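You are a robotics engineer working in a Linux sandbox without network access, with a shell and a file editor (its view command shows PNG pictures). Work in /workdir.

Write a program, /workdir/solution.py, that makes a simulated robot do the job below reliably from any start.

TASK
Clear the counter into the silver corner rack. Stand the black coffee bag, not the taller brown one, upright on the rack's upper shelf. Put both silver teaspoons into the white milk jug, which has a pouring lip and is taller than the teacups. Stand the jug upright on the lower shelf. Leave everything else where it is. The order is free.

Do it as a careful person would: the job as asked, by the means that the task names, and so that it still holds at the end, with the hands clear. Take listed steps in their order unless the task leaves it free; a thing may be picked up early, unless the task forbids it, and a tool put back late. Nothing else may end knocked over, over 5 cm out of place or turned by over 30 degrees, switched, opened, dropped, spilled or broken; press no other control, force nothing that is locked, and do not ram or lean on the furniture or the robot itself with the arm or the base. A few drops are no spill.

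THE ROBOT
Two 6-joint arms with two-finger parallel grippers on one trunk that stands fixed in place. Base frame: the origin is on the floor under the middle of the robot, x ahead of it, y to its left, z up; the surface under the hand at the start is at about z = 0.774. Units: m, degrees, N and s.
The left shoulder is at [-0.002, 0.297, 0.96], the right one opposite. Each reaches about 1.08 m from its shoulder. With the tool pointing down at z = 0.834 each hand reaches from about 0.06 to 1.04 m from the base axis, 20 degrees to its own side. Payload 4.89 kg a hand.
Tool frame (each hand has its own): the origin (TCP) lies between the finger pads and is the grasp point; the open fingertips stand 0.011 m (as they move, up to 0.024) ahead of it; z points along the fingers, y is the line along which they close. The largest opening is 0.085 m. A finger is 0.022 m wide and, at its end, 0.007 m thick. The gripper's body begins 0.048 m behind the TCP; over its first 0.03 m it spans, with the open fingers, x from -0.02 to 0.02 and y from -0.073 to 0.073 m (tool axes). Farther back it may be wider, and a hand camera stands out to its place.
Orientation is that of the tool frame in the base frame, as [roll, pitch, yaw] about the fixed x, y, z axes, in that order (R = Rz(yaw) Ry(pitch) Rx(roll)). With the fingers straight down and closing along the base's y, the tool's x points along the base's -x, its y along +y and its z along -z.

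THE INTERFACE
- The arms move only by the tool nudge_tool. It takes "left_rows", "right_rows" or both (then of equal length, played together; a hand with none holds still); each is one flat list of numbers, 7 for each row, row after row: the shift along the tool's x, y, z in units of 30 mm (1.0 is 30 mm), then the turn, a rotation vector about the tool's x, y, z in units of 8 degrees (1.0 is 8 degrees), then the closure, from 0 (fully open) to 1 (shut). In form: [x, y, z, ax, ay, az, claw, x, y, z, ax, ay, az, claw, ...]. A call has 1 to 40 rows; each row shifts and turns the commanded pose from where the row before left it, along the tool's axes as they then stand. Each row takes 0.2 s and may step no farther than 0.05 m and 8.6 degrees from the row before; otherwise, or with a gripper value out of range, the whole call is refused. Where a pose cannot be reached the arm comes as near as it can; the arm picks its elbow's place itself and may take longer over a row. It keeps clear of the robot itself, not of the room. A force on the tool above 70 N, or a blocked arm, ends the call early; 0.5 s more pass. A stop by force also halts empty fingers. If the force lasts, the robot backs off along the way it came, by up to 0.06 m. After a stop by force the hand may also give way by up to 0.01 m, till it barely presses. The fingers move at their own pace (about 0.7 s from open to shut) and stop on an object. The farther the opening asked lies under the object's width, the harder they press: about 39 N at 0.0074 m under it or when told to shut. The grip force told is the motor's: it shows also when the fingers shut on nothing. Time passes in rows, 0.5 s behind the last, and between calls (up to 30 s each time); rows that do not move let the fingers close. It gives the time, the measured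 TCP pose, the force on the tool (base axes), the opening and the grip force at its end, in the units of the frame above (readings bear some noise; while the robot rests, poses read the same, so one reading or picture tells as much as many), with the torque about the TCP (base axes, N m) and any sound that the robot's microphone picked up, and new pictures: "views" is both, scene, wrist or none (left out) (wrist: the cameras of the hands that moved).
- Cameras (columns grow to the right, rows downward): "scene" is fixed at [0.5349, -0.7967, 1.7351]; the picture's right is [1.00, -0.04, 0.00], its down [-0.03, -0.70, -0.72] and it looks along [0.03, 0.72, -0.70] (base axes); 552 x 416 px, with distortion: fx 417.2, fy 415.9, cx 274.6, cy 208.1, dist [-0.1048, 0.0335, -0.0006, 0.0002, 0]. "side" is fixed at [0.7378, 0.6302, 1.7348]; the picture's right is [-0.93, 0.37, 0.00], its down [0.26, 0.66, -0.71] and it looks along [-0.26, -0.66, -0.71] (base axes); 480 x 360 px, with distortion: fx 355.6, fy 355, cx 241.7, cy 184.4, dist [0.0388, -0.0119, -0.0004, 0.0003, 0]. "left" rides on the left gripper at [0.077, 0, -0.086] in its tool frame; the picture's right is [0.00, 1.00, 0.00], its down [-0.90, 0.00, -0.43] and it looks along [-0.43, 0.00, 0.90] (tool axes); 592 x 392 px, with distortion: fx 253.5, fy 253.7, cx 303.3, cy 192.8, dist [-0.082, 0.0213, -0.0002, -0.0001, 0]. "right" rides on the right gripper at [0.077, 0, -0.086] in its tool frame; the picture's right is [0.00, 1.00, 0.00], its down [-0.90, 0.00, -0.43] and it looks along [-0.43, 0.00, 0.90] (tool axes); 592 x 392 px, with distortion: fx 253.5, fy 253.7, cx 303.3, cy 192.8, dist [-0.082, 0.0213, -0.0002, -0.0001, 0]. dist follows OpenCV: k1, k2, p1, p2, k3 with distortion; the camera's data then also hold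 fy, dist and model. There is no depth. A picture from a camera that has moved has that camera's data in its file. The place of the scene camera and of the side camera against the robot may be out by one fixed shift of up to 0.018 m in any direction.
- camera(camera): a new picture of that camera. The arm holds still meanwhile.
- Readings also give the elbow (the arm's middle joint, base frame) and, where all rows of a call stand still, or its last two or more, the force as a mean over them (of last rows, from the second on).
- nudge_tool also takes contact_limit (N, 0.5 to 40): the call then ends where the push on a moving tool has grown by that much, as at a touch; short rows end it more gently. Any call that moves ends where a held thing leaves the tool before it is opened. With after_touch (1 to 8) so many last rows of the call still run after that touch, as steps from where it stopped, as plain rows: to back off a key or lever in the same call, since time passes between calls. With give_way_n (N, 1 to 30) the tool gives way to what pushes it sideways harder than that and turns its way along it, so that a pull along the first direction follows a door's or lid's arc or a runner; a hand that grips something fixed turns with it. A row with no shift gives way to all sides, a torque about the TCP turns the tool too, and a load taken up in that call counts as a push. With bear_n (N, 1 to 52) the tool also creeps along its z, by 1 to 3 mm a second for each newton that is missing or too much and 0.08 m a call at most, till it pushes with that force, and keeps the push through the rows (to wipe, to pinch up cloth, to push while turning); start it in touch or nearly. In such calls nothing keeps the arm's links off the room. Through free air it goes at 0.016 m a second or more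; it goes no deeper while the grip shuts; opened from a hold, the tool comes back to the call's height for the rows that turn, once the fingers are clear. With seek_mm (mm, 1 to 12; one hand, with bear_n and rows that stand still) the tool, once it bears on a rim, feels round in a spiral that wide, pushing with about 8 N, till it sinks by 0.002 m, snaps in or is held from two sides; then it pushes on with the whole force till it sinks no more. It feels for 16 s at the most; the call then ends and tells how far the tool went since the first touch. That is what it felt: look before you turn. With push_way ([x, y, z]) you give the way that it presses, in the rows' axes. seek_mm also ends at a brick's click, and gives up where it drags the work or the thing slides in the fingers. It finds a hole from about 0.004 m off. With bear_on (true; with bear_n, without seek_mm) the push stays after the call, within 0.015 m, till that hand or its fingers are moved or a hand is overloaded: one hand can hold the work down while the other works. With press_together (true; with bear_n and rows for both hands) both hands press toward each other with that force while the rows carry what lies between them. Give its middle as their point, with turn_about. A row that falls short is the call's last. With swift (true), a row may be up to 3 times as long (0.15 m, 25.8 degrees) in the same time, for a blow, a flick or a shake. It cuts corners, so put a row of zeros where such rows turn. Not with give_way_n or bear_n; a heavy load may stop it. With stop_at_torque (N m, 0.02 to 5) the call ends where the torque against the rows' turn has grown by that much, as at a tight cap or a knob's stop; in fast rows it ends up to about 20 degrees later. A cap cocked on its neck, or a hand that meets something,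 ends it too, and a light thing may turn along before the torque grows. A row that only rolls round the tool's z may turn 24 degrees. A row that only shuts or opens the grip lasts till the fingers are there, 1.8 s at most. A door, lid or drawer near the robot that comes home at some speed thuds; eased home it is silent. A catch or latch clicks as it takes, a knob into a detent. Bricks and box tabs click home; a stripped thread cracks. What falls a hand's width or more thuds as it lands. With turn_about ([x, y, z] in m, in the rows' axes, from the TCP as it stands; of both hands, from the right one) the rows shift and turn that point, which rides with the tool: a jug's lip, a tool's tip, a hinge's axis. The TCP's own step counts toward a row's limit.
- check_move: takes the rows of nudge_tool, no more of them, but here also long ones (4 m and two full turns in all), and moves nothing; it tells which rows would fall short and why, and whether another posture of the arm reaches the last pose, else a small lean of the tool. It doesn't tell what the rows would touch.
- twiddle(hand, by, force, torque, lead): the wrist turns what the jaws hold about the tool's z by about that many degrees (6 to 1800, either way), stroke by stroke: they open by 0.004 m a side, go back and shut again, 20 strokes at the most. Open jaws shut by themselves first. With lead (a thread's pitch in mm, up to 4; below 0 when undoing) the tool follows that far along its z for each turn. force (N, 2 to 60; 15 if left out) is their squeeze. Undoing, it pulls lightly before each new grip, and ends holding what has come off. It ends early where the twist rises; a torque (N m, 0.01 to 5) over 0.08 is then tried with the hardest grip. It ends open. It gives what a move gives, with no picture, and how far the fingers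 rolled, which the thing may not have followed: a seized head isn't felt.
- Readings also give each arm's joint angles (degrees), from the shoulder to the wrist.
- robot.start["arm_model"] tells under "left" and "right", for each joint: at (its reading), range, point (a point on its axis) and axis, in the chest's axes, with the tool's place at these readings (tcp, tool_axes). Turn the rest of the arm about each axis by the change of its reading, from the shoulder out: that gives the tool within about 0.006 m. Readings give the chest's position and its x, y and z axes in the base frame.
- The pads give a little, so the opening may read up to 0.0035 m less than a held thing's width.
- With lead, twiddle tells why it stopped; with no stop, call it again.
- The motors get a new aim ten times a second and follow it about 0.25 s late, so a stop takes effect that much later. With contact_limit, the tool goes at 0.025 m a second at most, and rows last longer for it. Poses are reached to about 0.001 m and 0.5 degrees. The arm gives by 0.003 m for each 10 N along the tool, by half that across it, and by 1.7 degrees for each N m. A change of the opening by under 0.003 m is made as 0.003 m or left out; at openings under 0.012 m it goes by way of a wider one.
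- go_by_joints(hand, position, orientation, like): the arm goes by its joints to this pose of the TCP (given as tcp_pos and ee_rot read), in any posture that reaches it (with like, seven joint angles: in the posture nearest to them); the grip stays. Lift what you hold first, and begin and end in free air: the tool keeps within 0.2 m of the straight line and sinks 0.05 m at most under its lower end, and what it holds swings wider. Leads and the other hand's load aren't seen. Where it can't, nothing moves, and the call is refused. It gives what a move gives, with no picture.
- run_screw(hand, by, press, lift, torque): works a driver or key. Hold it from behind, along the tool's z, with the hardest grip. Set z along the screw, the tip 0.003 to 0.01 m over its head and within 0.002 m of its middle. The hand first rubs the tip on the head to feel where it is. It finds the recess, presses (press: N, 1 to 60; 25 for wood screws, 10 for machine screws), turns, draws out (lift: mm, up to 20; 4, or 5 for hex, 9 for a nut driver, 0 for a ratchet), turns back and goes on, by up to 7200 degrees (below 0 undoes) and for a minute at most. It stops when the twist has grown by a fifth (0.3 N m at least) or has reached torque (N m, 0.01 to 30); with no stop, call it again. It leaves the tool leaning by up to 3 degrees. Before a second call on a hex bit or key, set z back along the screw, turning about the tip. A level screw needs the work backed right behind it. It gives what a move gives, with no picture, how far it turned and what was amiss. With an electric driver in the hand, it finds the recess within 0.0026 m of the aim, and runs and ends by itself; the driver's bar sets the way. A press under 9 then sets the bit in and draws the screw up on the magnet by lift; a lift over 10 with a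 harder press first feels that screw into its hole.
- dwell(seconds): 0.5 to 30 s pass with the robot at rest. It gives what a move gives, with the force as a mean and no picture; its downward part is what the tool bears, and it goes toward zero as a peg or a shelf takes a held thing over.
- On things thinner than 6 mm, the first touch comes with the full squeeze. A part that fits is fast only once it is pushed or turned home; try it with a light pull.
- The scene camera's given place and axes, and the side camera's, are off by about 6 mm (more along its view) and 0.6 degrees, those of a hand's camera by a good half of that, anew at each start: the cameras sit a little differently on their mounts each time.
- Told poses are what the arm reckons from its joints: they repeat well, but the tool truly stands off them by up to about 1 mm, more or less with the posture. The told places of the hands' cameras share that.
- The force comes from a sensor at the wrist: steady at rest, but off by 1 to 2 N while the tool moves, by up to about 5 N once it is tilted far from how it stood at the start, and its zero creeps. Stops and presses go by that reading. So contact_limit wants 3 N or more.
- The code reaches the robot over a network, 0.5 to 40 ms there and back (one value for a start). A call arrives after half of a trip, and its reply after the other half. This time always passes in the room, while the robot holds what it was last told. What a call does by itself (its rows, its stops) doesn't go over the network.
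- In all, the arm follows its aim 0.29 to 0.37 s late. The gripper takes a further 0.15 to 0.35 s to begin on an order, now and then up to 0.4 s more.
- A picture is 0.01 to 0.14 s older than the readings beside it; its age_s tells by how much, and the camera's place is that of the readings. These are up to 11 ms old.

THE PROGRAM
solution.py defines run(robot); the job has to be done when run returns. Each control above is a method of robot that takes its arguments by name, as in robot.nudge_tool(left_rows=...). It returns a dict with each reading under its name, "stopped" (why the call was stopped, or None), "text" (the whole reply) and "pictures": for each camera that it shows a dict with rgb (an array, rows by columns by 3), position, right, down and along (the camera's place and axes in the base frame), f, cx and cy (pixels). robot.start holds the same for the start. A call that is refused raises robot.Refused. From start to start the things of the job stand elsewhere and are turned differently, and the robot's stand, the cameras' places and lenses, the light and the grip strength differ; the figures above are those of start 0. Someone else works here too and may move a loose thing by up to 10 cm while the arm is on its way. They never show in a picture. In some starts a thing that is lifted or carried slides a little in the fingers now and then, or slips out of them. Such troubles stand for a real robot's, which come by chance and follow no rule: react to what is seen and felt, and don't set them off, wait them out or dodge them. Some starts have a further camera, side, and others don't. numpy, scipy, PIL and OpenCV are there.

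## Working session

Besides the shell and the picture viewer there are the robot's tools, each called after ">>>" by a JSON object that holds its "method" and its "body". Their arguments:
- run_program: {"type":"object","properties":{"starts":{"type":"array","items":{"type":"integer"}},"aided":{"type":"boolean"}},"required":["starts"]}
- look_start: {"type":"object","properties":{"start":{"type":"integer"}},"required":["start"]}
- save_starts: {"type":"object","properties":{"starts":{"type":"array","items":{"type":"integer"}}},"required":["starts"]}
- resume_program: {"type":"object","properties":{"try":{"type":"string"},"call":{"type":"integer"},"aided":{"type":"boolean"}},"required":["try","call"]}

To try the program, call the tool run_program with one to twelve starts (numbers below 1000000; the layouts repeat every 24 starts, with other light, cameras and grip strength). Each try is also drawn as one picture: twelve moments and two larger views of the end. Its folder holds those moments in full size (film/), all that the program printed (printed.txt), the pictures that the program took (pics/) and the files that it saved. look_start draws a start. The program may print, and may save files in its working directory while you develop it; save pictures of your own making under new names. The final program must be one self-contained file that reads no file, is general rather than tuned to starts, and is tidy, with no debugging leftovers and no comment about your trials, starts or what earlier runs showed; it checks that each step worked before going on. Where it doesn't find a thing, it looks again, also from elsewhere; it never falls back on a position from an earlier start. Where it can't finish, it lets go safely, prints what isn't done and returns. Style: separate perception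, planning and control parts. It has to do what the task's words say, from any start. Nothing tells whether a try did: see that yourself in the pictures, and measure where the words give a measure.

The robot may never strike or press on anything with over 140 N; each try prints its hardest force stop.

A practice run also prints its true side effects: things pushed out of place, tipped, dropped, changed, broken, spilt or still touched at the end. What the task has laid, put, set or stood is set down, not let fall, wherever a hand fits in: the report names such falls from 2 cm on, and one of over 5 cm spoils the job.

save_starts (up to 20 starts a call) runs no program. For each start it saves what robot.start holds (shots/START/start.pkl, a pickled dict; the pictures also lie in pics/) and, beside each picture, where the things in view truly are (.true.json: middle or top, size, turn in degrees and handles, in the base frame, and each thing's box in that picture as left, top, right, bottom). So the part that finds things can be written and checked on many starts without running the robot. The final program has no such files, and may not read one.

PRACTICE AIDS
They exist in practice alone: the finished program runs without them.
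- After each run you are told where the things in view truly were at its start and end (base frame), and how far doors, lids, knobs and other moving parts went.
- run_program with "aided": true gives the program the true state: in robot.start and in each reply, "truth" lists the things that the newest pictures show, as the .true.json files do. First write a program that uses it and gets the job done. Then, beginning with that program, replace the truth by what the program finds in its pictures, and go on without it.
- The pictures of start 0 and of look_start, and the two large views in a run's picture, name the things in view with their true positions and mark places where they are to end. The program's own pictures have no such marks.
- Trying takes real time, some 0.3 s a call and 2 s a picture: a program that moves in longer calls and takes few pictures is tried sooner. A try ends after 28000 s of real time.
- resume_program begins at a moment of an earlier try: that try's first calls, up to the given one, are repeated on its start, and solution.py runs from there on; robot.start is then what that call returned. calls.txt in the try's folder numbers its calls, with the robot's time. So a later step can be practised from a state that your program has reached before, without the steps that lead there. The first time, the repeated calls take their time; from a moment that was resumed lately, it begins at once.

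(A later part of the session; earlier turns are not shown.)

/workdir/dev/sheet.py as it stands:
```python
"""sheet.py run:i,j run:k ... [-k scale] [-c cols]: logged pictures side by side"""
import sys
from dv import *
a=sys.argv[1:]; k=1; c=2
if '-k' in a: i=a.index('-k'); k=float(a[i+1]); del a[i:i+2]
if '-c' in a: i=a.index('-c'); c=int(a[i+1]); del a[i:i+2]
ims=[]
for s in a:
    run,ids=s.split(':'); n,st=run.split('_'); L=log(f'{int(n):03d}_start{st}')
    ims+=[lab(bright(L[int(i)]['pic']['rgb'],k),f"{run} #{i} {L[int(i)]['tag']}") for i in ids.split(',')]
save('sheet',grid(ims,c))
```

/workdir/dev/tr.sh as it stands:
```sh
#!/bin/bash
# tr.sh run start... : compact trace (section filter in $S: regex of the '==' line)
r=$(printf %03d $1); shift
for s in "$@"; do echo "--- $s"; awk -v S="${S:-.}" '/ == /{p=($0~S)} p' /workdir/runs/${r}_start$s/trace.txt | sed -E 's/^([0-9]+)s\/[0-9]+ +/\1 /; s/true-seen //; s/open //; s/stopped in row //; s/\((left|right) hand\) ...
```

```bash
cd /workdir/dev; export OMP_NUM_THREADS=1; python sheet.py 14_8:43,44 14_21:77,78 14_6:43,44 -k .8 -c 3; S=jug W=130 ./tr.sh 14 9 | tail -12; S=spoon W=130 X='spoon 0|jug 0|deliv|plan|neither' ./tr.sh 14 2 3 6 7 8 9 13 19 20 21
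```

```text
432 TROUBLE 7 touchommanded in take
450 #86 find_jugs ['0.52/3.0 [0.359 -0.035 0.777] 151']
464 #87 jug 0.44/1.0 moved 8 [-7 3 -2] yaw -2
466 #88 jug 0.54/1.0 moved 2 [-5 2 -2] yaw -2
468 #89 jug 0.53/0.9 moved 3 [-4 1 -2] yaw -4
472 #90 jug 0.54/0.7 moved 1 [-3 1 -1] yaw -1
474 delivery (([0.792, -0.075, 0.79 ]), 73, 2)
490 #92 held 0.44/0.9 [0 -0 -1 0 1 -0] [-0 -0 -4.] yaw -2 tilt 1/1
506 stop 12 touch[0.5, 1.2, -0.2] 0.0672
506 down dz 3.6 0.0672
512 #94 jug 0.43/1.5 moved 2 [2 -0 -1] yaw -1
525 end
--- 2
134 == teaspoon
151 TROUBLE it is not where it was expected in take
168 #24 find_spoons ['0.84/3.0 [0.382 0.197 0.778] 101']
184 stop 9 touch [-0.8, -2.8, 1.5] 0.0176
204 #31 held 0.35/1.1 [-1 0 1 -0 1 0] [-1 -0 0.] yaw -5 tilt 86/85
218 down dz -0.0 0.0076
224 #34 handle 0.57/2.0 [-1 1 1] yaw 0 tilt 71/118
224 == teaspoon
243 stop 9 touch [1.4, 0.3, 3.6] 0.0176
261 #41 held 0.44/1.4 [0 -0 0 -0 2 -0] [-0 -0 -0.] yaw -1 tilt 80/78
279 stop 36 touch[3.4, 0.5, -1.8] 0.0076
279 down dz 0.4 0.0076
285 #44 handle 0.63/2.0 [1 -3 3] yaw -11 tilt 66/118
--- 3
132 == teaspoon
151 TROUBLE it is not where it was expected in take
169 #24 find_spoons ['0.82/3.0 [0.463 0.102 0.773] 17', '0.79/2.0 [0.435 -0.046 0.773] 149']
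189 stop 10 touch [0.4, -0.2, 0.0] 0.0175
208 TROUBLE it is not between the fingers in 
210 SOUND ['heard: thud']
228 #31 find_spoons []
269 #41 find_spoons []
269 == teaspoon
286 #44 find_spoons ['0.78/3.0 [0.436 -0.047 0.773] 149']
293 #47 find_spoons ['0.80/3.0 [0.436 -0.047 0.773] 150']
300 #50 find_spoons ['0.79/3.0 [0.437 -0.047 0.773] 149']
307 #53 find_spoons ['0.80/3.0 [0.437 -0.047 0.773] 150']
313 #56 find_spoons ['0.78/3.0 [0.436 -0.047 0.773] 149']
320 #59 find_spoons ['0.79/3.0 [0.436 -0.047 0.773] 150']
327 #62 find_spoons ['0.78/3.0 [0.437 -0.047 0.773] 149']
334 #65 find_spoons ['0.80/3.0 [0.437 -0.047 0.773] 150']
340 #68 find_spoons ['0.79/3.0 [0.436 -0.047 0.773] 149']
347 #71 find_spoons ['0.80/3.0 [0.436 -0.046 0.773] 150']
354 #74 find_spoons ['0.78/3.0 [0.437 -0.047 0.773] 150']
361 #77 find_spoons ['0.80/3.0 [0.437 -0.047 0.773] 150']
367 #80 find_spoons ['0.79/3.0 [0.437 -0.047 0.773] 148']
374 #83 find_spoons ['0.80/3.0 [0.437 -0.047 0.773] 150']
381 #86 find_spoons ['0.79/3.0 [0.437 -0.047 0.773] 149']
--- 6
130 == teaspoon
152 stop 10 touch [0.5, -0.2, -0.1] 0.018
170 #25 held 0.48/1.1 [-1 -0 1 0 2 0] [0 -1 1.] yaw -3 tilt 86/84
185 stop 18 touch [2.8, 0.5, -1.6] 0.0077
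185 down dz 0.8 0.0077
191 #28 handle 0.56/2.0 [-6 9 4] yaw -11 tilt 73/117
191 == teaspoon
212 stop 9 touch [0.1, 1.8, -0.3] 0.018
232 #35 held 0.48/1.0 [1 -0 0 -0 2 0] [2 0 0.] yaw -1 tilt 86/84
246 stop 16 touch[0.6, 2.6, -0.7] 0.0081
246 down dz 43.1 0.0081
252 #38 handle 0.59/2.0 [-2 -2 4] yaw -18 tilt 66/108
--- 7
904 == teaspoon
929 stop 10 touch[-0.4, 1.2, 0.1] 0.0179
946 TROUBLE it is not between the fingers in 
948 SOUND ['heard: thud']
965 #178 find_spoons []
1008 #188 find_spoons []
1008 == teaspoon
1023 #191 find_spoons ['0.82/3.0 [0.362 0.078 0.78 ] -125']
1036 #194 find_spoons ['0.84/3.0 [0.362 0.076 0.78 ] -126']
1044 #197 find_spoons ['0.86/3.0 [0.363 0.077 0.78 ] -126']
1052 #200 find_spoons ['0.85/3.0 [0.362 0.076 0.78 ] -126']
1060 #203 find_spoons ['0.86/3.0 [0.363 0.077 0.78 ] -126']
1068 #206 find_spoons ['0.85/3.0 [0.362 0.076 0.78 ] -126']
1075 #209 find_spoons ['0.85/3.0 [0.362 0.076 0.78 ] -126']
1082 #212 find_spoons ['0.85/3.0 [0.362 0.076 0.78 ] -126']
1090 #215 find_spoons ['0.84/3.0 [0.363 0.077 0.78 ] -126']
1098 #218 find_spoons ['0.84/3.0 [0.361 0.075 0.78 ] -126']
1106 #221 find_spoons ['0.85/3.0 [0.363 0.077 0.78 ] -126']
1114 #224 find_spoons ['0.85/3.0 [0.362 0.076 0.78 ] -126']
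1122 #227 find_spoons ['0.85/3.0 [0.363 0.077 0.78 ] -126']
1129 #230 find_spoons ['0.85/3.0 [0.363 0.077 0.78 ] -126']
1137 #233 find_spoons ['0.85/3.0 [0.363 0.077 0.78 ] -126']
--- 8
140 == teaspoon
163 stop 10 touch[0.3, -0.1, 0.7] 0.0184
185 #25 held 0.23/1.4 [-0 -0 -0 0 1 -0] [0 -0 2.] yaw -2 tilt 86/85
199 down dz 3.5 0.0076
205 #28 handle 0.61/2.0 [-5 1 4] yaw -2 tilt 73/118
205 == teaspoon
227 stop 9 touch [-0.1, 0.0, 3.6] 0.0184
253 #35 held 0.51/1.0 [-3 0 -2 -0 1 0] [1 1 0.] yaw 0 tilt 86/85
270 stop 34 touch [1.6, -2.2, -0.1] 0.0076
270 down dz 10.5 0.0076
276 #38 handle 0.59/2.0 [-5 6 1] yaw -4 tilt 77/112
--- 9
166 == teaspoon
197 stop 10 touch[-0.1, -0.3, 0.6] 0.0181
217 #50 held 0.36/1.2 [-0 -0 -3 -0 0 0] [2 0 -1.] yaw -0 tilt 1/0
225 stop 14 touch[0.1, -0.1, 0.8] 0.0076
225 down dz 0.5 0.0076
253 stop 11 touch [-1.9, -1.4, 1.9] 0.0181
273 #59 held 0.28/1.4 [2 0 2 -0 2 0] [-1 1 -0.] yaw -7 tilt 86/84
287 down dz -0.7 0.0081
293 #62 handle 0.46/2.0 [-2 3 3] yaw -4 tilt 72/118
293 == teaspoon
316 stop 10 touch[0.0, -1.5, 1.3] 0.0175
336 #69 held 0.38/1.4 [2 -0 2 0 2 0] [0 0 1.] yaw -1 tilt 80/78
354 down dz -0.1 0.0081
360 #72 handle 0.47/2.0 [1 -5 -1] yaw 21 tilt 66/112
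--- 13
127 == teaspoon
151 stop 11 touch [-0.5, -0.1, 0.6] 0.0175
174 #24 held 0.31/1.2 [-1 0 -1 0 2 -0] [-0 0 -0.] yaw -0 tilt 0/2
182 stop 16 touch [0.2, -0.8, 1.2] 0.0074
182 down dz -2.3 0.0074
206 stop 11 touch [1.3, -3.0, 0.0] 0.0179
225 #33 held 0.31/0.9 [-3 0 -2 -0 -6 -0] [-1 1 3.] yaw -165 tilt 89/92
240 down dz 0.1 0.007
246 #36 handle 0.44/2.0 [-0 -1 5] yaw 0 tilt 69/118
246 == teaspoon
266 stop 11 touch [0.2, -0.4, 0.8] 0.0179
283 #43 held 0.32/1.0 [-0 -0 1 0 1 0] [2 0 1.] yaw 0 tilt 81/79
301 down dz 1.8 0.0074
307 #46 handle 0.39/2.0 [1 -1 1] yaw 0 tilt 69/118
--- 19
129 == teaspoon
151 stop 10 touch [-2.1, -0.7, 3.3] 0.0185
170 #25 held 0.45/1.0 [-4 -0 -3 -0 1 0] [1 0 -0.] yaw 2 tilt 86/85
185 stop 18 touch [-3.8, -0.5, -0.4] 0.0072
185 down dz 1.2 0.0072
191 #28 handle 0.38/1.9 [-2 7 2] yaw 0 tilt 71/118
191 == teaspoon
214 stop 9 touch [0.0, 0.6, 0.7] 0.018
236 #34 held 0.38/1.1 [-0 -0 -1 0 -0 0] [2 0 -0.] yaw 0 tilt 3/0
244 stop 14 touch [-0.3, 0.1, 1.3] 0.0077
244 down dz 0.4 0.0077
268 stop 10 touch [-2.5, -0.9, 0.2] 0.018
277 stop 5 the held thing left the tool [-2.7, -0.9, -0.6] 0.0
277 TROUBLE 5 the held thing left the tool in 
295 #43 find_spoons ['0.83/3.0 [0.427 -0.098 0.768] -118']
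316 stop 9 touch [-3.0, -1.1, 0.3] 0.018
336 #50 held 0.48/0.9 [-0 -0 1 0 2 0] [0 -0 0.] yaw -0 tilt 80/78
354 down dz 0.7 0.0077
361 #53 handle 0.54/2.0 [3 -1 -1] yaw -2 tilt 66/118
--- 20
708 == teaspoon
734 stop 11 touch [0.1, 0.2, 1.8] 0.0184
751 #161 held 0.44/1.1 [-0 -0 0 0 2 0] [4 -0 1.] yaw 0 tilt 1/2
759 stop 17 touch [1.7, -1.5, 2.0] 0.0068
759 down dz -1.4 0.0068
788 stop 10 touch[-1.7, 1.9, 1.3] 0.018
810 #170 held 0.32/1.1 [1 -0 -1 -0 -0 -0] [0 -1 0.] yaw -7 tilt 87/87
824 stop 18 touch[1.9, -0.9, -1.2] 0.0077
824 down dz 2.0 0.0077
831 #173 handle 0.68/2.0 [-2 1 -5] yaw -1 tilt 74/113
831 == teaspoon
854 stop 11 touch[1.0, -1.4, -1.0] 0.0177
875 #180 held 0.25/1.3 [1 -0 1 0 1 -0] [-3 -0 1.] yaw -9 tilt 86/85
892 stop 36 touch[2.6, -1.1, -2.2] 0.0077
892 down dz 5.1 0.0077
898 #183 handle 0.63/2.0 [-1 2 -2] yaw -6 tilt 70/108
--- 21
168 == teaspoon
196 stop 11 touch[-2.5, -0.4, -1.5] 0.0176
212 #51 held 0.29/1.4 [0 -0 0 -0 3 -0] [1 0 -0.] yaw -0 tilt 86/83
226 stop 18 touch[2.4, 0.5, 2.0] 0.0076
226 down dz 0.1 0.0076
232 #54 handle 0.71/2.0 [-2 -1 -7] yaw -2 tilt 76/103
232 == teaspoon
253 stop 10 touch [-1.0, 0.0, 0.1] 0.018
272 #60 held 0.53/0.7 [1 0 -1 -1 1 0] [-0 -1 -2.] yaw -0 tilt 4/1
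279 stop 14 touch [-0.9, 0.6, 0.2] 0.0068
279 down dz 0.1 0.0068
310 stop 11 touch[-0.5, -0.6, -0.1] 0.0184
332 #69 held 0.27/1.1 [-0 -0 -0 0 2 0] [2 -0 1.] yaw 1 tilt 86/84
349 stop 36 touch[2.8, 0.7, 1.2] 0.0076
349 down dz 4.0 0.0076
355 #72 handle 0.64/2.0 [-3 2 5] yaw -7 tilt 71/113
```

View /workdir/view/sheet.png

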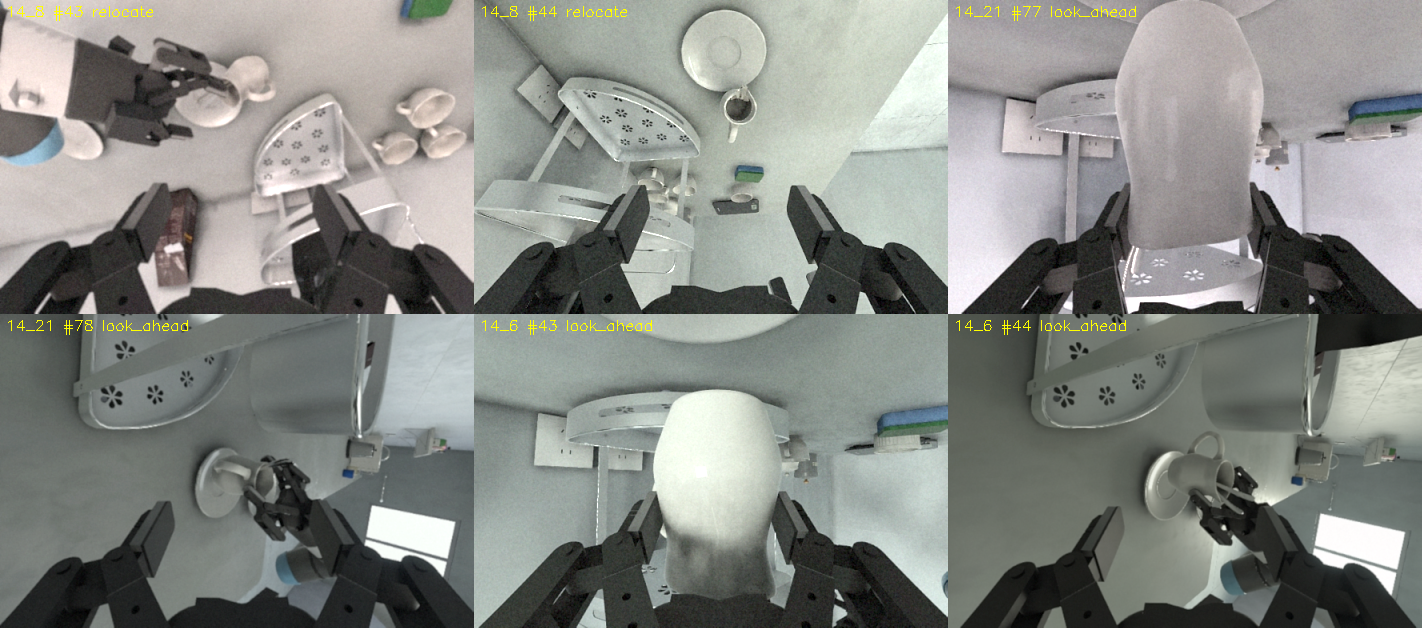

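```bash
cd /workdir && wc -l dev/parts/*.py
```

```text
  134 dev/parts/10_geometry.py
  158 dev/parts/20_shapes.py
  118 dev/parts/25_robot.py
  199 dev/parts/30_pictures.py
  108 dev/parts/32_cameras.py
  250 dev/parts/34_things.py
  132 dev/parts/36_room.py
  222 dev/parts/50_space.py
  224 dev/parts/55_transfers.py
  110 dev/parts/70_control.py
  522 dev/parts/80_job.py
 2177 total
```

```bash
cd /workdir && cat dev/parts/80_job.py
```

```text
# =============================================================================
# The job: moving about and looking
# =============================================================================

# Places (x, y, z) and attitudes (yaw, lean) from which the right hand looks over the counter; the left mirrors them.
SURVEY = [(0.33, -0.20, 1.12, 0, 0), (0.56, -0.18, 1.18, 20, 4), (0.46, -0.08, 1.22, 25, 40), (0.68, -0.40, 1.24, 0, 28)]
SURVEY_SHIFTS = [shift(), shift(0.03, -0.12, -0.02), shift(0.05, 0.08, 0.05)]


class Workplace:
    """The two arms, their cameras, and what they have found out about the room."""

    def __init__(self, robot):
        self.arms = {hand: Arm(robot, hand) for hand in HANDS}
        self.eyes = Eyes(robot, self.arms)
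        self.found = Inventory()
        self.scene = Scene()
        self.survey_shifts = itertools.cycle(SURVEY_SHIFTS)

    def other(self, arm):
        return next(other for other in self.arms.values() if other is not arm)

    def space(self, arm, other_postures=None):
        """The arm's free space, with the other arm where it is or in all of the given postures."""
        other = self.other(arm)
        return Space(self.scene, arm.kinematics, Sweep(other.kinematics, other.joints if other_postures is None else other_postures))

    def travel(self, arm, posture):
        """Bring an empty hand to a posture; tells whether there was a way."""
        if np.abs(arm.joints - posture).max() < 1.0:
            return True
        legs = plan_travel(self.space(arm), arm.joints, posture, max(arm.opening, arm.asked_opening))
        if legs:
            arm.follow(legs, BRISK)
        return bool(legs)

    def park(self, *arms):
        for arm in [arm for arm in arms if not self.travel(arm, arm.home)]:
            if not self.travel(arm, arm.home):
                raise Trouble(f"the {arm.hand} arm finds no way back")

    def post(self, arms, sight, other_postures=None):
        """Bring one of the arms to where its camera has that sight; gives the arm, or None."""
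        options = [(cost, arm, posture) for arm in arms
                   for cost, posture in plan_viewpoints(self.space(arm, other_postures), arm.joints, MAX_OPENING, sight)]
        for _, arm, posture in sorted(options, key=lambda option: option[0]):
            if self.travel(arm, posture):
                if arm.asked_opening < MAX_OPENING:
                    arm.set_opening(MAX_OPENING)
                return arm
        return None

    def look_round(self, arms, sight, count):
        """Views of a sight from several directions."""
        views = []
        for _ in range(count):
            arm = self.post(arms, replace(sight, shunned=[view.eye for view in views]))
            if arm:
                views.append(self.eyes.look(arm))
        return views

    def survey(self, arms):
        """Shots of the whole counter from high above it, from other places each time."""
        offset, shots = next(self.survey_shifts), []
        self.park(*arms)
        for arm in arms:
            arm.set_opening(MAX_OPENING)
            shots.append(self.eyes.shoot(arm))
            for x, y, z, yaw, lean in SURVEY:
                pose = arm.own(offset @ shift(x, y, z) @ turn("z", yaw) @ turn("y", -lean) @ TOOL_DOWN)
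                if self.travel(arm, arm.kinematics.inverse(pose)):
                    shots.append(self.eyes.shoot(arm))
            self.park(arm)
        return shots

    def explore(self):
        """Find the things of the job and all that stands round them."""
        arms = list(self.arms.values())
        shots = [self.eyes.shoot(arm) for arm in arms]
        for _ in SURVEY_SHIFTS:
            shots += self.survey(arms)
            self.eyes.calibrate(shots)
            views = [self.eyes.view(shot) for shot in shots]
            self.found = take_inventory(views)
            if self.found.complete:
                break
        if not self.found.rack:
            raise Trouble("the rack was not found")
        rack, views = self.found.rack.pose, past(views, self.found.things, 7)
        self.scene = Scene(rack[2, 3], find_wall(views, rack), self.found.things, *map_clutter(views, self.found))


# =============================================================================
# The job: one thing from the counter to its goal
# =============================================================================

class Handling:
    """Takes a thing to its goal, by way of a new grip where needed, and sets right what goes wrong.

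    Subclasses tell how their thing is found (find, track), gripped (possible_grips), and where it goes (goal, arrived).
    """
    TRIES = 12
    STOPOVER_COST = 4.0
    LEVEL = True          # it has to stay upright
    WATCHED = False       # the hand that takes it is too close to see it, so the other one looks on
    HOVER = 0.0           # how far over the grip the hand stops on its way in
    TOLERANCE = 0.012     # how far off it may seem to be without having moved
    SHAPE: Shape
    LOOK: tuple           # the distance and slant from which it shows well
    LEAST_MATCH: float
    WIDTHS: tuple         # the openings that show that it is held
    PLAY: tuple           # how far it is likely to shift and turn in the fingers, in tool axes

    def __init__(self, place, thing):
        self.place, self.thing = place, thing
        self.arm = self.watcher = self.stopovers = None
        self.hold = None      # the tool's pose in the thing's frame while it is held
        self.way_out = []     # the poses through which the hand came in
        self.lost = False
        self.grips, self.choice = self.possible_grips(), None

    def run(self):
        trouble = None
        for _ in range(self.TRIES):
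            try:
                if trouble:
                    self.recover()
                trouble = None
                if self.lost:
                    self.relocate()
                if self.hold is None:
                    if self.arrived():
                        return
                    self.choose_grip()
                    self.take()
                self.put()
            except Trouble as error:
                print(f"{self.thing.shape.name}: {error}")
                trouble = error
        self.abandon()
        raise Trouble(f"{trouble}")

    # --- what is known of the thing

    @property
    def grip(self):
        return self.grips[[self.choice]]

    @property
    def free_arms(self):
        return [arm for arm in self.place.arms.values() if arm is not self.arm or self.hold is None]

    def sight(self, *poses):
        return Sight(np.vstack([apply(pose, np.outer((0.6, 1.4), self.thing.shape.middle)) for pose in poses]),
                     *self.LOOK, subjects=(self.thing,))

    def views(self):
        arms = [self.watcher] if self.WATCHED else [self.arm, self.watcher]
        views = [self.place.eyes.look(arm) for arm in arms if arm]
        return unhidden(views, self.place.scene.without(self.thing).things, self.thing.middle)

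    def confirm(self, tolerance=None):
        """Look whether the thing stands where it is thought to; gives its pose as seen."""
        fit = self.track(self.views())
        if fit.seen < 0.3:
            return self.thing.pose
        if fit.match < self.LEAST_MATCH or gap(fit.pose, self.thing.pose)[0] > (tolerance or self.TOLERANCE):
            raise Trouble("it is not where it was expected")
        return fit.pose

    def relocate(self):
        """Look for the thing round its last place, and then all over the counter."""
        place, others = self.place, self.place.scene.without(self.thing).things
        x, y, _ = self.thing.middle
        middle = np.array([x, y, self.surface_under(x, y)])
        marks = middle + self.thing.shape.middle + ring(0.06, 0.0, 4)
        somewhere = Thing(Shape("search area", loft([ring(0.14, 0.0), ring(0.14, 2 * self.thing.shape.middle[2])])), shift(*middle))
        place.scene.things.append(somewhere)
        try:
            views = place.look_round(self.free_arms, Sight(marks, self.LOOK[0] + 0.1, 35, (self.thing, somewhere)), 3)
        finally:
            place.scene.things.remove(somewhere)
        fits = self.find(unhidden(views, others, marks.mean(0)), search_area(middle, (0.2, 0.2)))
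        if not fits:
            views = [place.eyes.view(shot) for shot in place.survey(self.free_arms)]
            fits = self.find(past(views, others), whole_counter(place.scene.counter))
        if not fits:
            return self.missing()
        self.thing.pose, self.lost = fits[0].pose, False

    def surface_under(self, x, y):
        return self.place.scene.counter

    def missing(self):
        raise Trouble("it is nowhere to be seen")

    def secure(self):
        """Make sure of the grip; tells whether the thing is held."""
        return self.WIDTHS[0] < self.arm.opening < self.WIDTHS[1]

    def check_hold(self):
        self.thing.pose = self.arm.pose @ inv(self.hold)
        if not self.secure():
            raise Trouble("it is not between the fingers")

    def measure_hold(self, views):
        """Take in how the thing has slid or turned in the fingers."""
        fit = fit_held(views, self.SHAPE, self.arm.pose, self.grip.poses[0], np.array(self.PLAY))
        if fit.seen > 0.4 and fit.match > 0.25:
            self.hold = inv(fit.pose) @ self.arm.pose

    # --- planning

    def space(self, arm):
        """The arm's free space without the thing, with the other arm out of the way."""
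        return self.place.space(arm, self.place.other(arm).home).replacing(self.thing)

    def choose_grip(self):
        spaces = {hand: self.space(arm) for hand, arm in self.place.arms.items()}
        grips, source, goal = self.grips, on_counter(self.thing.pose), self.goal()
        transfer = plan_transfer(spaces, grips, source, goal)
        if transfer.cost > self.STOPOVER_COST + 6:
            spots = leading_on(spaces, grips, stopovers(self.place.scene.without(self.thing), self.thing.middle), goal)
            detour = plan_transfer(spaces, grips, source, spots)
            if detour.cost + self.STOPOVER_COST < transfer.cost:
                transfer = replace(detour, stopovers=spots)
        if transfer.hand is None:
            raise Trouble("neither hand can get at it")
        self.arm, self.choice, self.stopovers = self.place.arms[transfer.hand], transfer.grip, transfer.stopovers
        self.grips.costs[self.choice] += 0.5    # so that other grips get their turn if this one keeps failing

    def choose_place(self, start):
        places = self.goal() if self.stopovers is None else self.stopovers
        costs = leaving(self.space(self.arm), self.grip, places)[:, 0]
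        space = Handling.space(self, self.arm)
        load = apply(inv(self.hold), self.thing.shape.skin[::len(self.thing.shape.skin) // 200 + 1])
        delivery = plan_delivery(space, start, self.grip, places, costs, load, self.LEVEL)
        if delivery is None:
            self.grips.costs[self.choice] += 10
            self.divert()
            if self.thing.pose[2, 3] < self.place.scene.counter + 0.005:
                self.let_go()
            raise Trouble("there is no way to its place")
        return delivery

    def divert(self):
        """Have the held thing put down on the counter instead."""
        self.stopovers = stopovers(self.place.scene.without(self.thing), self.thing.middle)

    # --- acting

    def post_watcher(self, sight, path):
        """Bring the other hand to where it sees the sight, clear of this hand's path of poses."""
        other, postures = self.place.other(self.arm), self.arm.kinematics.inverse(np.array(path))
        sight = replace(sight, screen=self.place.space(other, postures[-1]).other)
        self.watcher = self.place.post([other], sight, postures)
        if not self.watcher:
            self.place.park(other)

    def take(self):
        arm, grip, thing = self.arm, self.grip, self.thing
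        self.watcher = None
        self.place.park(self.place.other(arm))
        if self.WATCHED:
            self.post_watcher(self.sight(thing.pose), [arm.pose, *thing.pose @ grip.entries[0]])
            self.confirm()
        arm.set_opening(grip.opening)
        if not self.place.travel(arm, arm.kinematics.inverse(thing.pose @ grip.entries[0, 0])):
            raise Trouble("there is no way to it")
        seen = self.confirm()
        if not self.WATCHED:
            thing.pose = seen
        for entry in grip.entries[0, 1:]:
            self.way_out.append(arm.pose)
            arm.move(shift(z=self.HOVER) @ thing.pose @ entry)
            self.confirm()
        self.shut()
        self.hold = grip.poses[0]
        if not self.secure():
            raise Trouble("the fingers missed it")
        self.way_out = [shift(z=height) @ thing.pose @ self.hold for height in (LIFT, 0.003)]

    def shut(self):
        self.arm.set_opening(0.0)

    def back_out(self):
        poses, self.way_out = self.way_out[::-1], []
        if poses:
            self.arm.move(*poses)

    def put(self):
        arm = self.arm
        spot, legs = self.choose_place(self.way_out[0] if self.way_out else arm.pose)
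        pose, way = spot.poses[0], spot.ways[0]
        path = [arm.pose, *np.concatenate(legs)[::6], *pose @ self.grip.exits[0], *(shift(*step) @ pose @ self.hold for step in way)]
        self.post_watcher(self.sight(pose, shift(*way[-1]) @ pose), path)
        self.back_out()
        self.check_hold()
        arm.follow(legs, STEADY)
        self.check_hold()
        self.look_ahead()
        self.way_out = [arm.pose]
        self.set_down(pose, way)
        self.thing.pose = pose
        self.let_go()
        self.inspect()

    def look_ahead(self):
        self.measure_hold(self.views())

    def set_down(self, pose, way):
        goal = pose @ self.hold
        for step in [*way[:0:-1], 0.012 * UP]:
            self.arm.move(shift(*step) @ goal, guard=5.0)
            self.way_out.append(self.arm.pose)
        if not self.arm.feel(shift(z=-0.012) @ goal):
            raise Trouble("nothing bears it there")
        self.check_hold()

    def let_go(self):
        """Open the fingers and draw them back as far as there is room."""
        arm, grip = self.arm, self.grip
        self.hold, self.way_out = None, []
        arm.set_opening(grip.opening)
        poses = arm.pose @ inv(grip.poses[0]) @ grip.exits[0]
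        room = self.space(arm).room(arm.kinematics.inverse(poses), arm.opening)
        arm.move(*poses[np.logical_and.accumulate(room >= min(room[0], 0.0))])

    def inspect(self):
        self.thing.pose = self.confirm(tolerance=0.03)

    def recover(self):
        if self.hold is not None:
            self.thing.pose = self.arm.pose @ inv(self.hold)
            if not self.secure():
                self.let_go()
        self.lost = self.hold is None
        self.back_out()

    def abandon(self):
        """Put down whatever is still held."""
        with contextlib.suppress(Trouble):
            self.recover()
            if self.hold is not None:
                self.divert()
                self.put()
        if self.hold is not None:
            self.arm.feel(shift(z=self.place.scene.counter - self.arm.pose[2, 3]) @ self.arm.pose, speed=CAREFUL)
            self.let_go()


class ShelfHandling(Handling):
    """For a thing that is to stand on one of the rack's shelves."""
    SHELF: str

    def goal(self):
        return fitting_places(self.place.scene.without(self.thing), self.thing.shape, on_shelf(self.place.found.rack.pose, self.SHELF))

    def surface_under(self, x, y):
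        rack = self.place.found.rack.pose
        from_corner = apply(inv(rack), (x, y, 0.0))[:2] - RACK_CORNER
        return rack[2, 3] + SHELF_HEIGHTS[self.SHELF] * (from_corner.max() < 0 and norm(from_corner) < RACK_RADIUS)

    def arrived(self):
        return self.surface_under(*self.thing.middle[:2]) > self.place.scene.counter + 0.005


class BagHandling(ShelfHandling):
    SHAPE, SHELF, WATCHED, STOPOVER_COST, TOLERANCE = BAG, "upper", True, 12.0, 0.02
    LOOK, LEAST_MATCH, PLAY = (0.42, 60), 0.2, (0.005, 0.002, 0.005, 3.0, 6.0, 3.0)

    def find(self, views, area):
        return [track_bag(views, fit.pose) for fit in find_bags(views, area)]

    def track(self, views):
        return track_bag(views, self.thing.pose)

    def possible_grips(self):
        return bag_grips()

    def sight(self, *poses):
        """The bag is best seen from its broad sides."""
        sight = super().sight(*poses)
        return replace(sight, shunned=sight.marks.mean(0) + np.outer((1, -1), poses[0][:3, 0]) + 0.5 * UP)

    def shut(self):
        self.arm.set_opening(self.grip.width)

    def secure(self):
        """The soft bag is squeezed no farther than it takes to get a firm grip."""
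        arm = self.arm
        arm.rest()
        while arm.squeeze < 5.0 and arm.asked_opening > 0.016:
            arm.set_opening(arm.asked_opening - 0.007)
            arm.rest()
        return arm.squeeze > 1.0


class JugHandling(ShelfHandling):
    SHAPE, SHELF = JUG, "lower"
    LOOK, LEAST_MATCH, WIDTHS, PLAY = (0.32, 55), 0.2, (0.05, 0.08), (0.003, 0.001, 0.003, 1.0, 4.0, 1.0)

    def find(self, views, area):
        return find_jugs(views, area)

    def track(self, views):
        return track_jug(views, self.thing.pose)

    def possible_grips(self):
        return jug_grips()


class SpoonHandling(Handling):
    SHAPE, TRIES, LEVEL, HOVER = SPOON, 16, False, 0.005
    LOOK, LEAST_MATCH, WIDTHS, PLAY = (0.3, 55), 0.4, (0.0045, 0.011), (0.004, 0.001, 0.002, 2.0, 5.0, 1.5)

    def __init__(self, place, thing, inside):
        super().__init__(place, thing)
        self.jug = place.found.jug
        self.inside = inside    # for each spoon in the jug, its pose in the jug's frame

    def find(self, views, area):
        return find_spoons(views, area)

    def track(self, views):
        return track_spoon(views, self.thing.pose)

    def possible_grips(self):
        return spoon_grips()

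    def goal(self):
        handles = [apply(self.jug.pose @ pose, SPOON_END) for pose in self.inside.values()]
        return in_jug(self.jug.pose, *handles)

    def arrived(self):
        return self.thing in self.inside

    def space(self, arm):
        """The fingers go down to just over the jug's rim."""
        spoons = [Thing(SPOON, self.jug.pose @ pose) for pose in self.inside.values()]
        return super().space(arm).replacing(self.jug, Thing(RIMLESS_JUG, self.jug.pose), *spoons)

    def sight(self, *poses):
        if self.stopovers is not None:
            return super().sight(*poses)
        return Sight(apply(self.jug.pose, np.outer((0.02, 0.09, 0.15), UP)), *self.LOOK, subjects=(self.thing, self.jug))

    def shut(self):
        """The fingertips feel for the counter, so that they get under the stem's edges."""
        self.arm.feel(shift(z=-2 * self.HOVER) @ self.arm.pose)
        self.arm.move(shift(z=0.0005) @ self.arm.pose)
        super().shut()

    def confirm_jug(self):
        """Look whether the jug is still in its place, and find it if not."""
        finder = JugHandling(self.place, self.jug)
        finder.watcher = self.watcher
        try:
            finder.confirm(tolerance=0.006)
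        except Trouble:
            self.back_out()
            finder.arm, finder.hold = self.arm, self.hold
            finder.relocate()
            raise Trouble("the jug has moved") from None

    def look_ahead(self):
        if self.stopovers is None:
            self.confirm_jug()
        super().look_ahead()

    def set_down(self, pose, way):
        if self.stopovers is not None:
            return super().set_down(pose, way)
        goal = pose @ self.hold
        self.arm.move(shift(*way[-1]) @ goal)
        self.arm.feel(*(shift(*step) @ goal for step in way[-2::-1]), speed=CAREFUL)
        if self.secure() and self.arm.pose[2, 3] - goal[2, 3] > 0.045:
            raise Trouble("it does not go in")
        self.confirm_jug()

    def inspect(self):
        if self.stopovers is not None:
            return super().inspect()
        views = [self.place.eyes.look(arm) for arm in (self.arm, self.watcher) if arm]
        self.settle(find_handle(views, self.jug.pose).pose)

    def settle(self, pose):
        """From now on the spoon is a part of the jug."""
        self.inside[self.thing] = inv(self.jug.pose) @ pose
        self.place.scene.things.remove(self.thing)
        self.jug.shape, self.lost = FULL_JUG, False

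    def missing(self):
        if norm((self.thing.middle - self.jug.middle)[:2]) > 0.05:
            super().missing()
        self.settle(self.thing.pose)


def run(robot):
    place = Workplace(robot)
    try:
        place.explore()
    except Trouble as trouble:
        print(f"Nothing is done: {trouble}.")
        return
    found, inside = place.found, {}
    spoons = [*found.spoons, None, None]
    steps = [("the black coffee bag on the upper shelf", found.bag and BagHandling(place, found.bag)),
             ("the first teaspoon in the jug", found.jug and spoons[0] and SpoonHandling(place, spoons[0], inside)),
             ("the second teaspoon in the jug", found.jug and spoons[1] and SpoonHandling(place, spoons[1], inside)),
             ("the jug on the lower shelf", found.jug and JugHandling(place, found.jug))]
    for aim, handling in steps:
        try:
            if not handling:
                raise Trouble("not found")
            handling.run()
            print(f"Done: {aim}.")
        except Trouble as trouble:
            print(f"Not done: {aim} ({trouble}).")
    with contextlib.suppress(Trouble):
        place.park(*place.arms.values())
```

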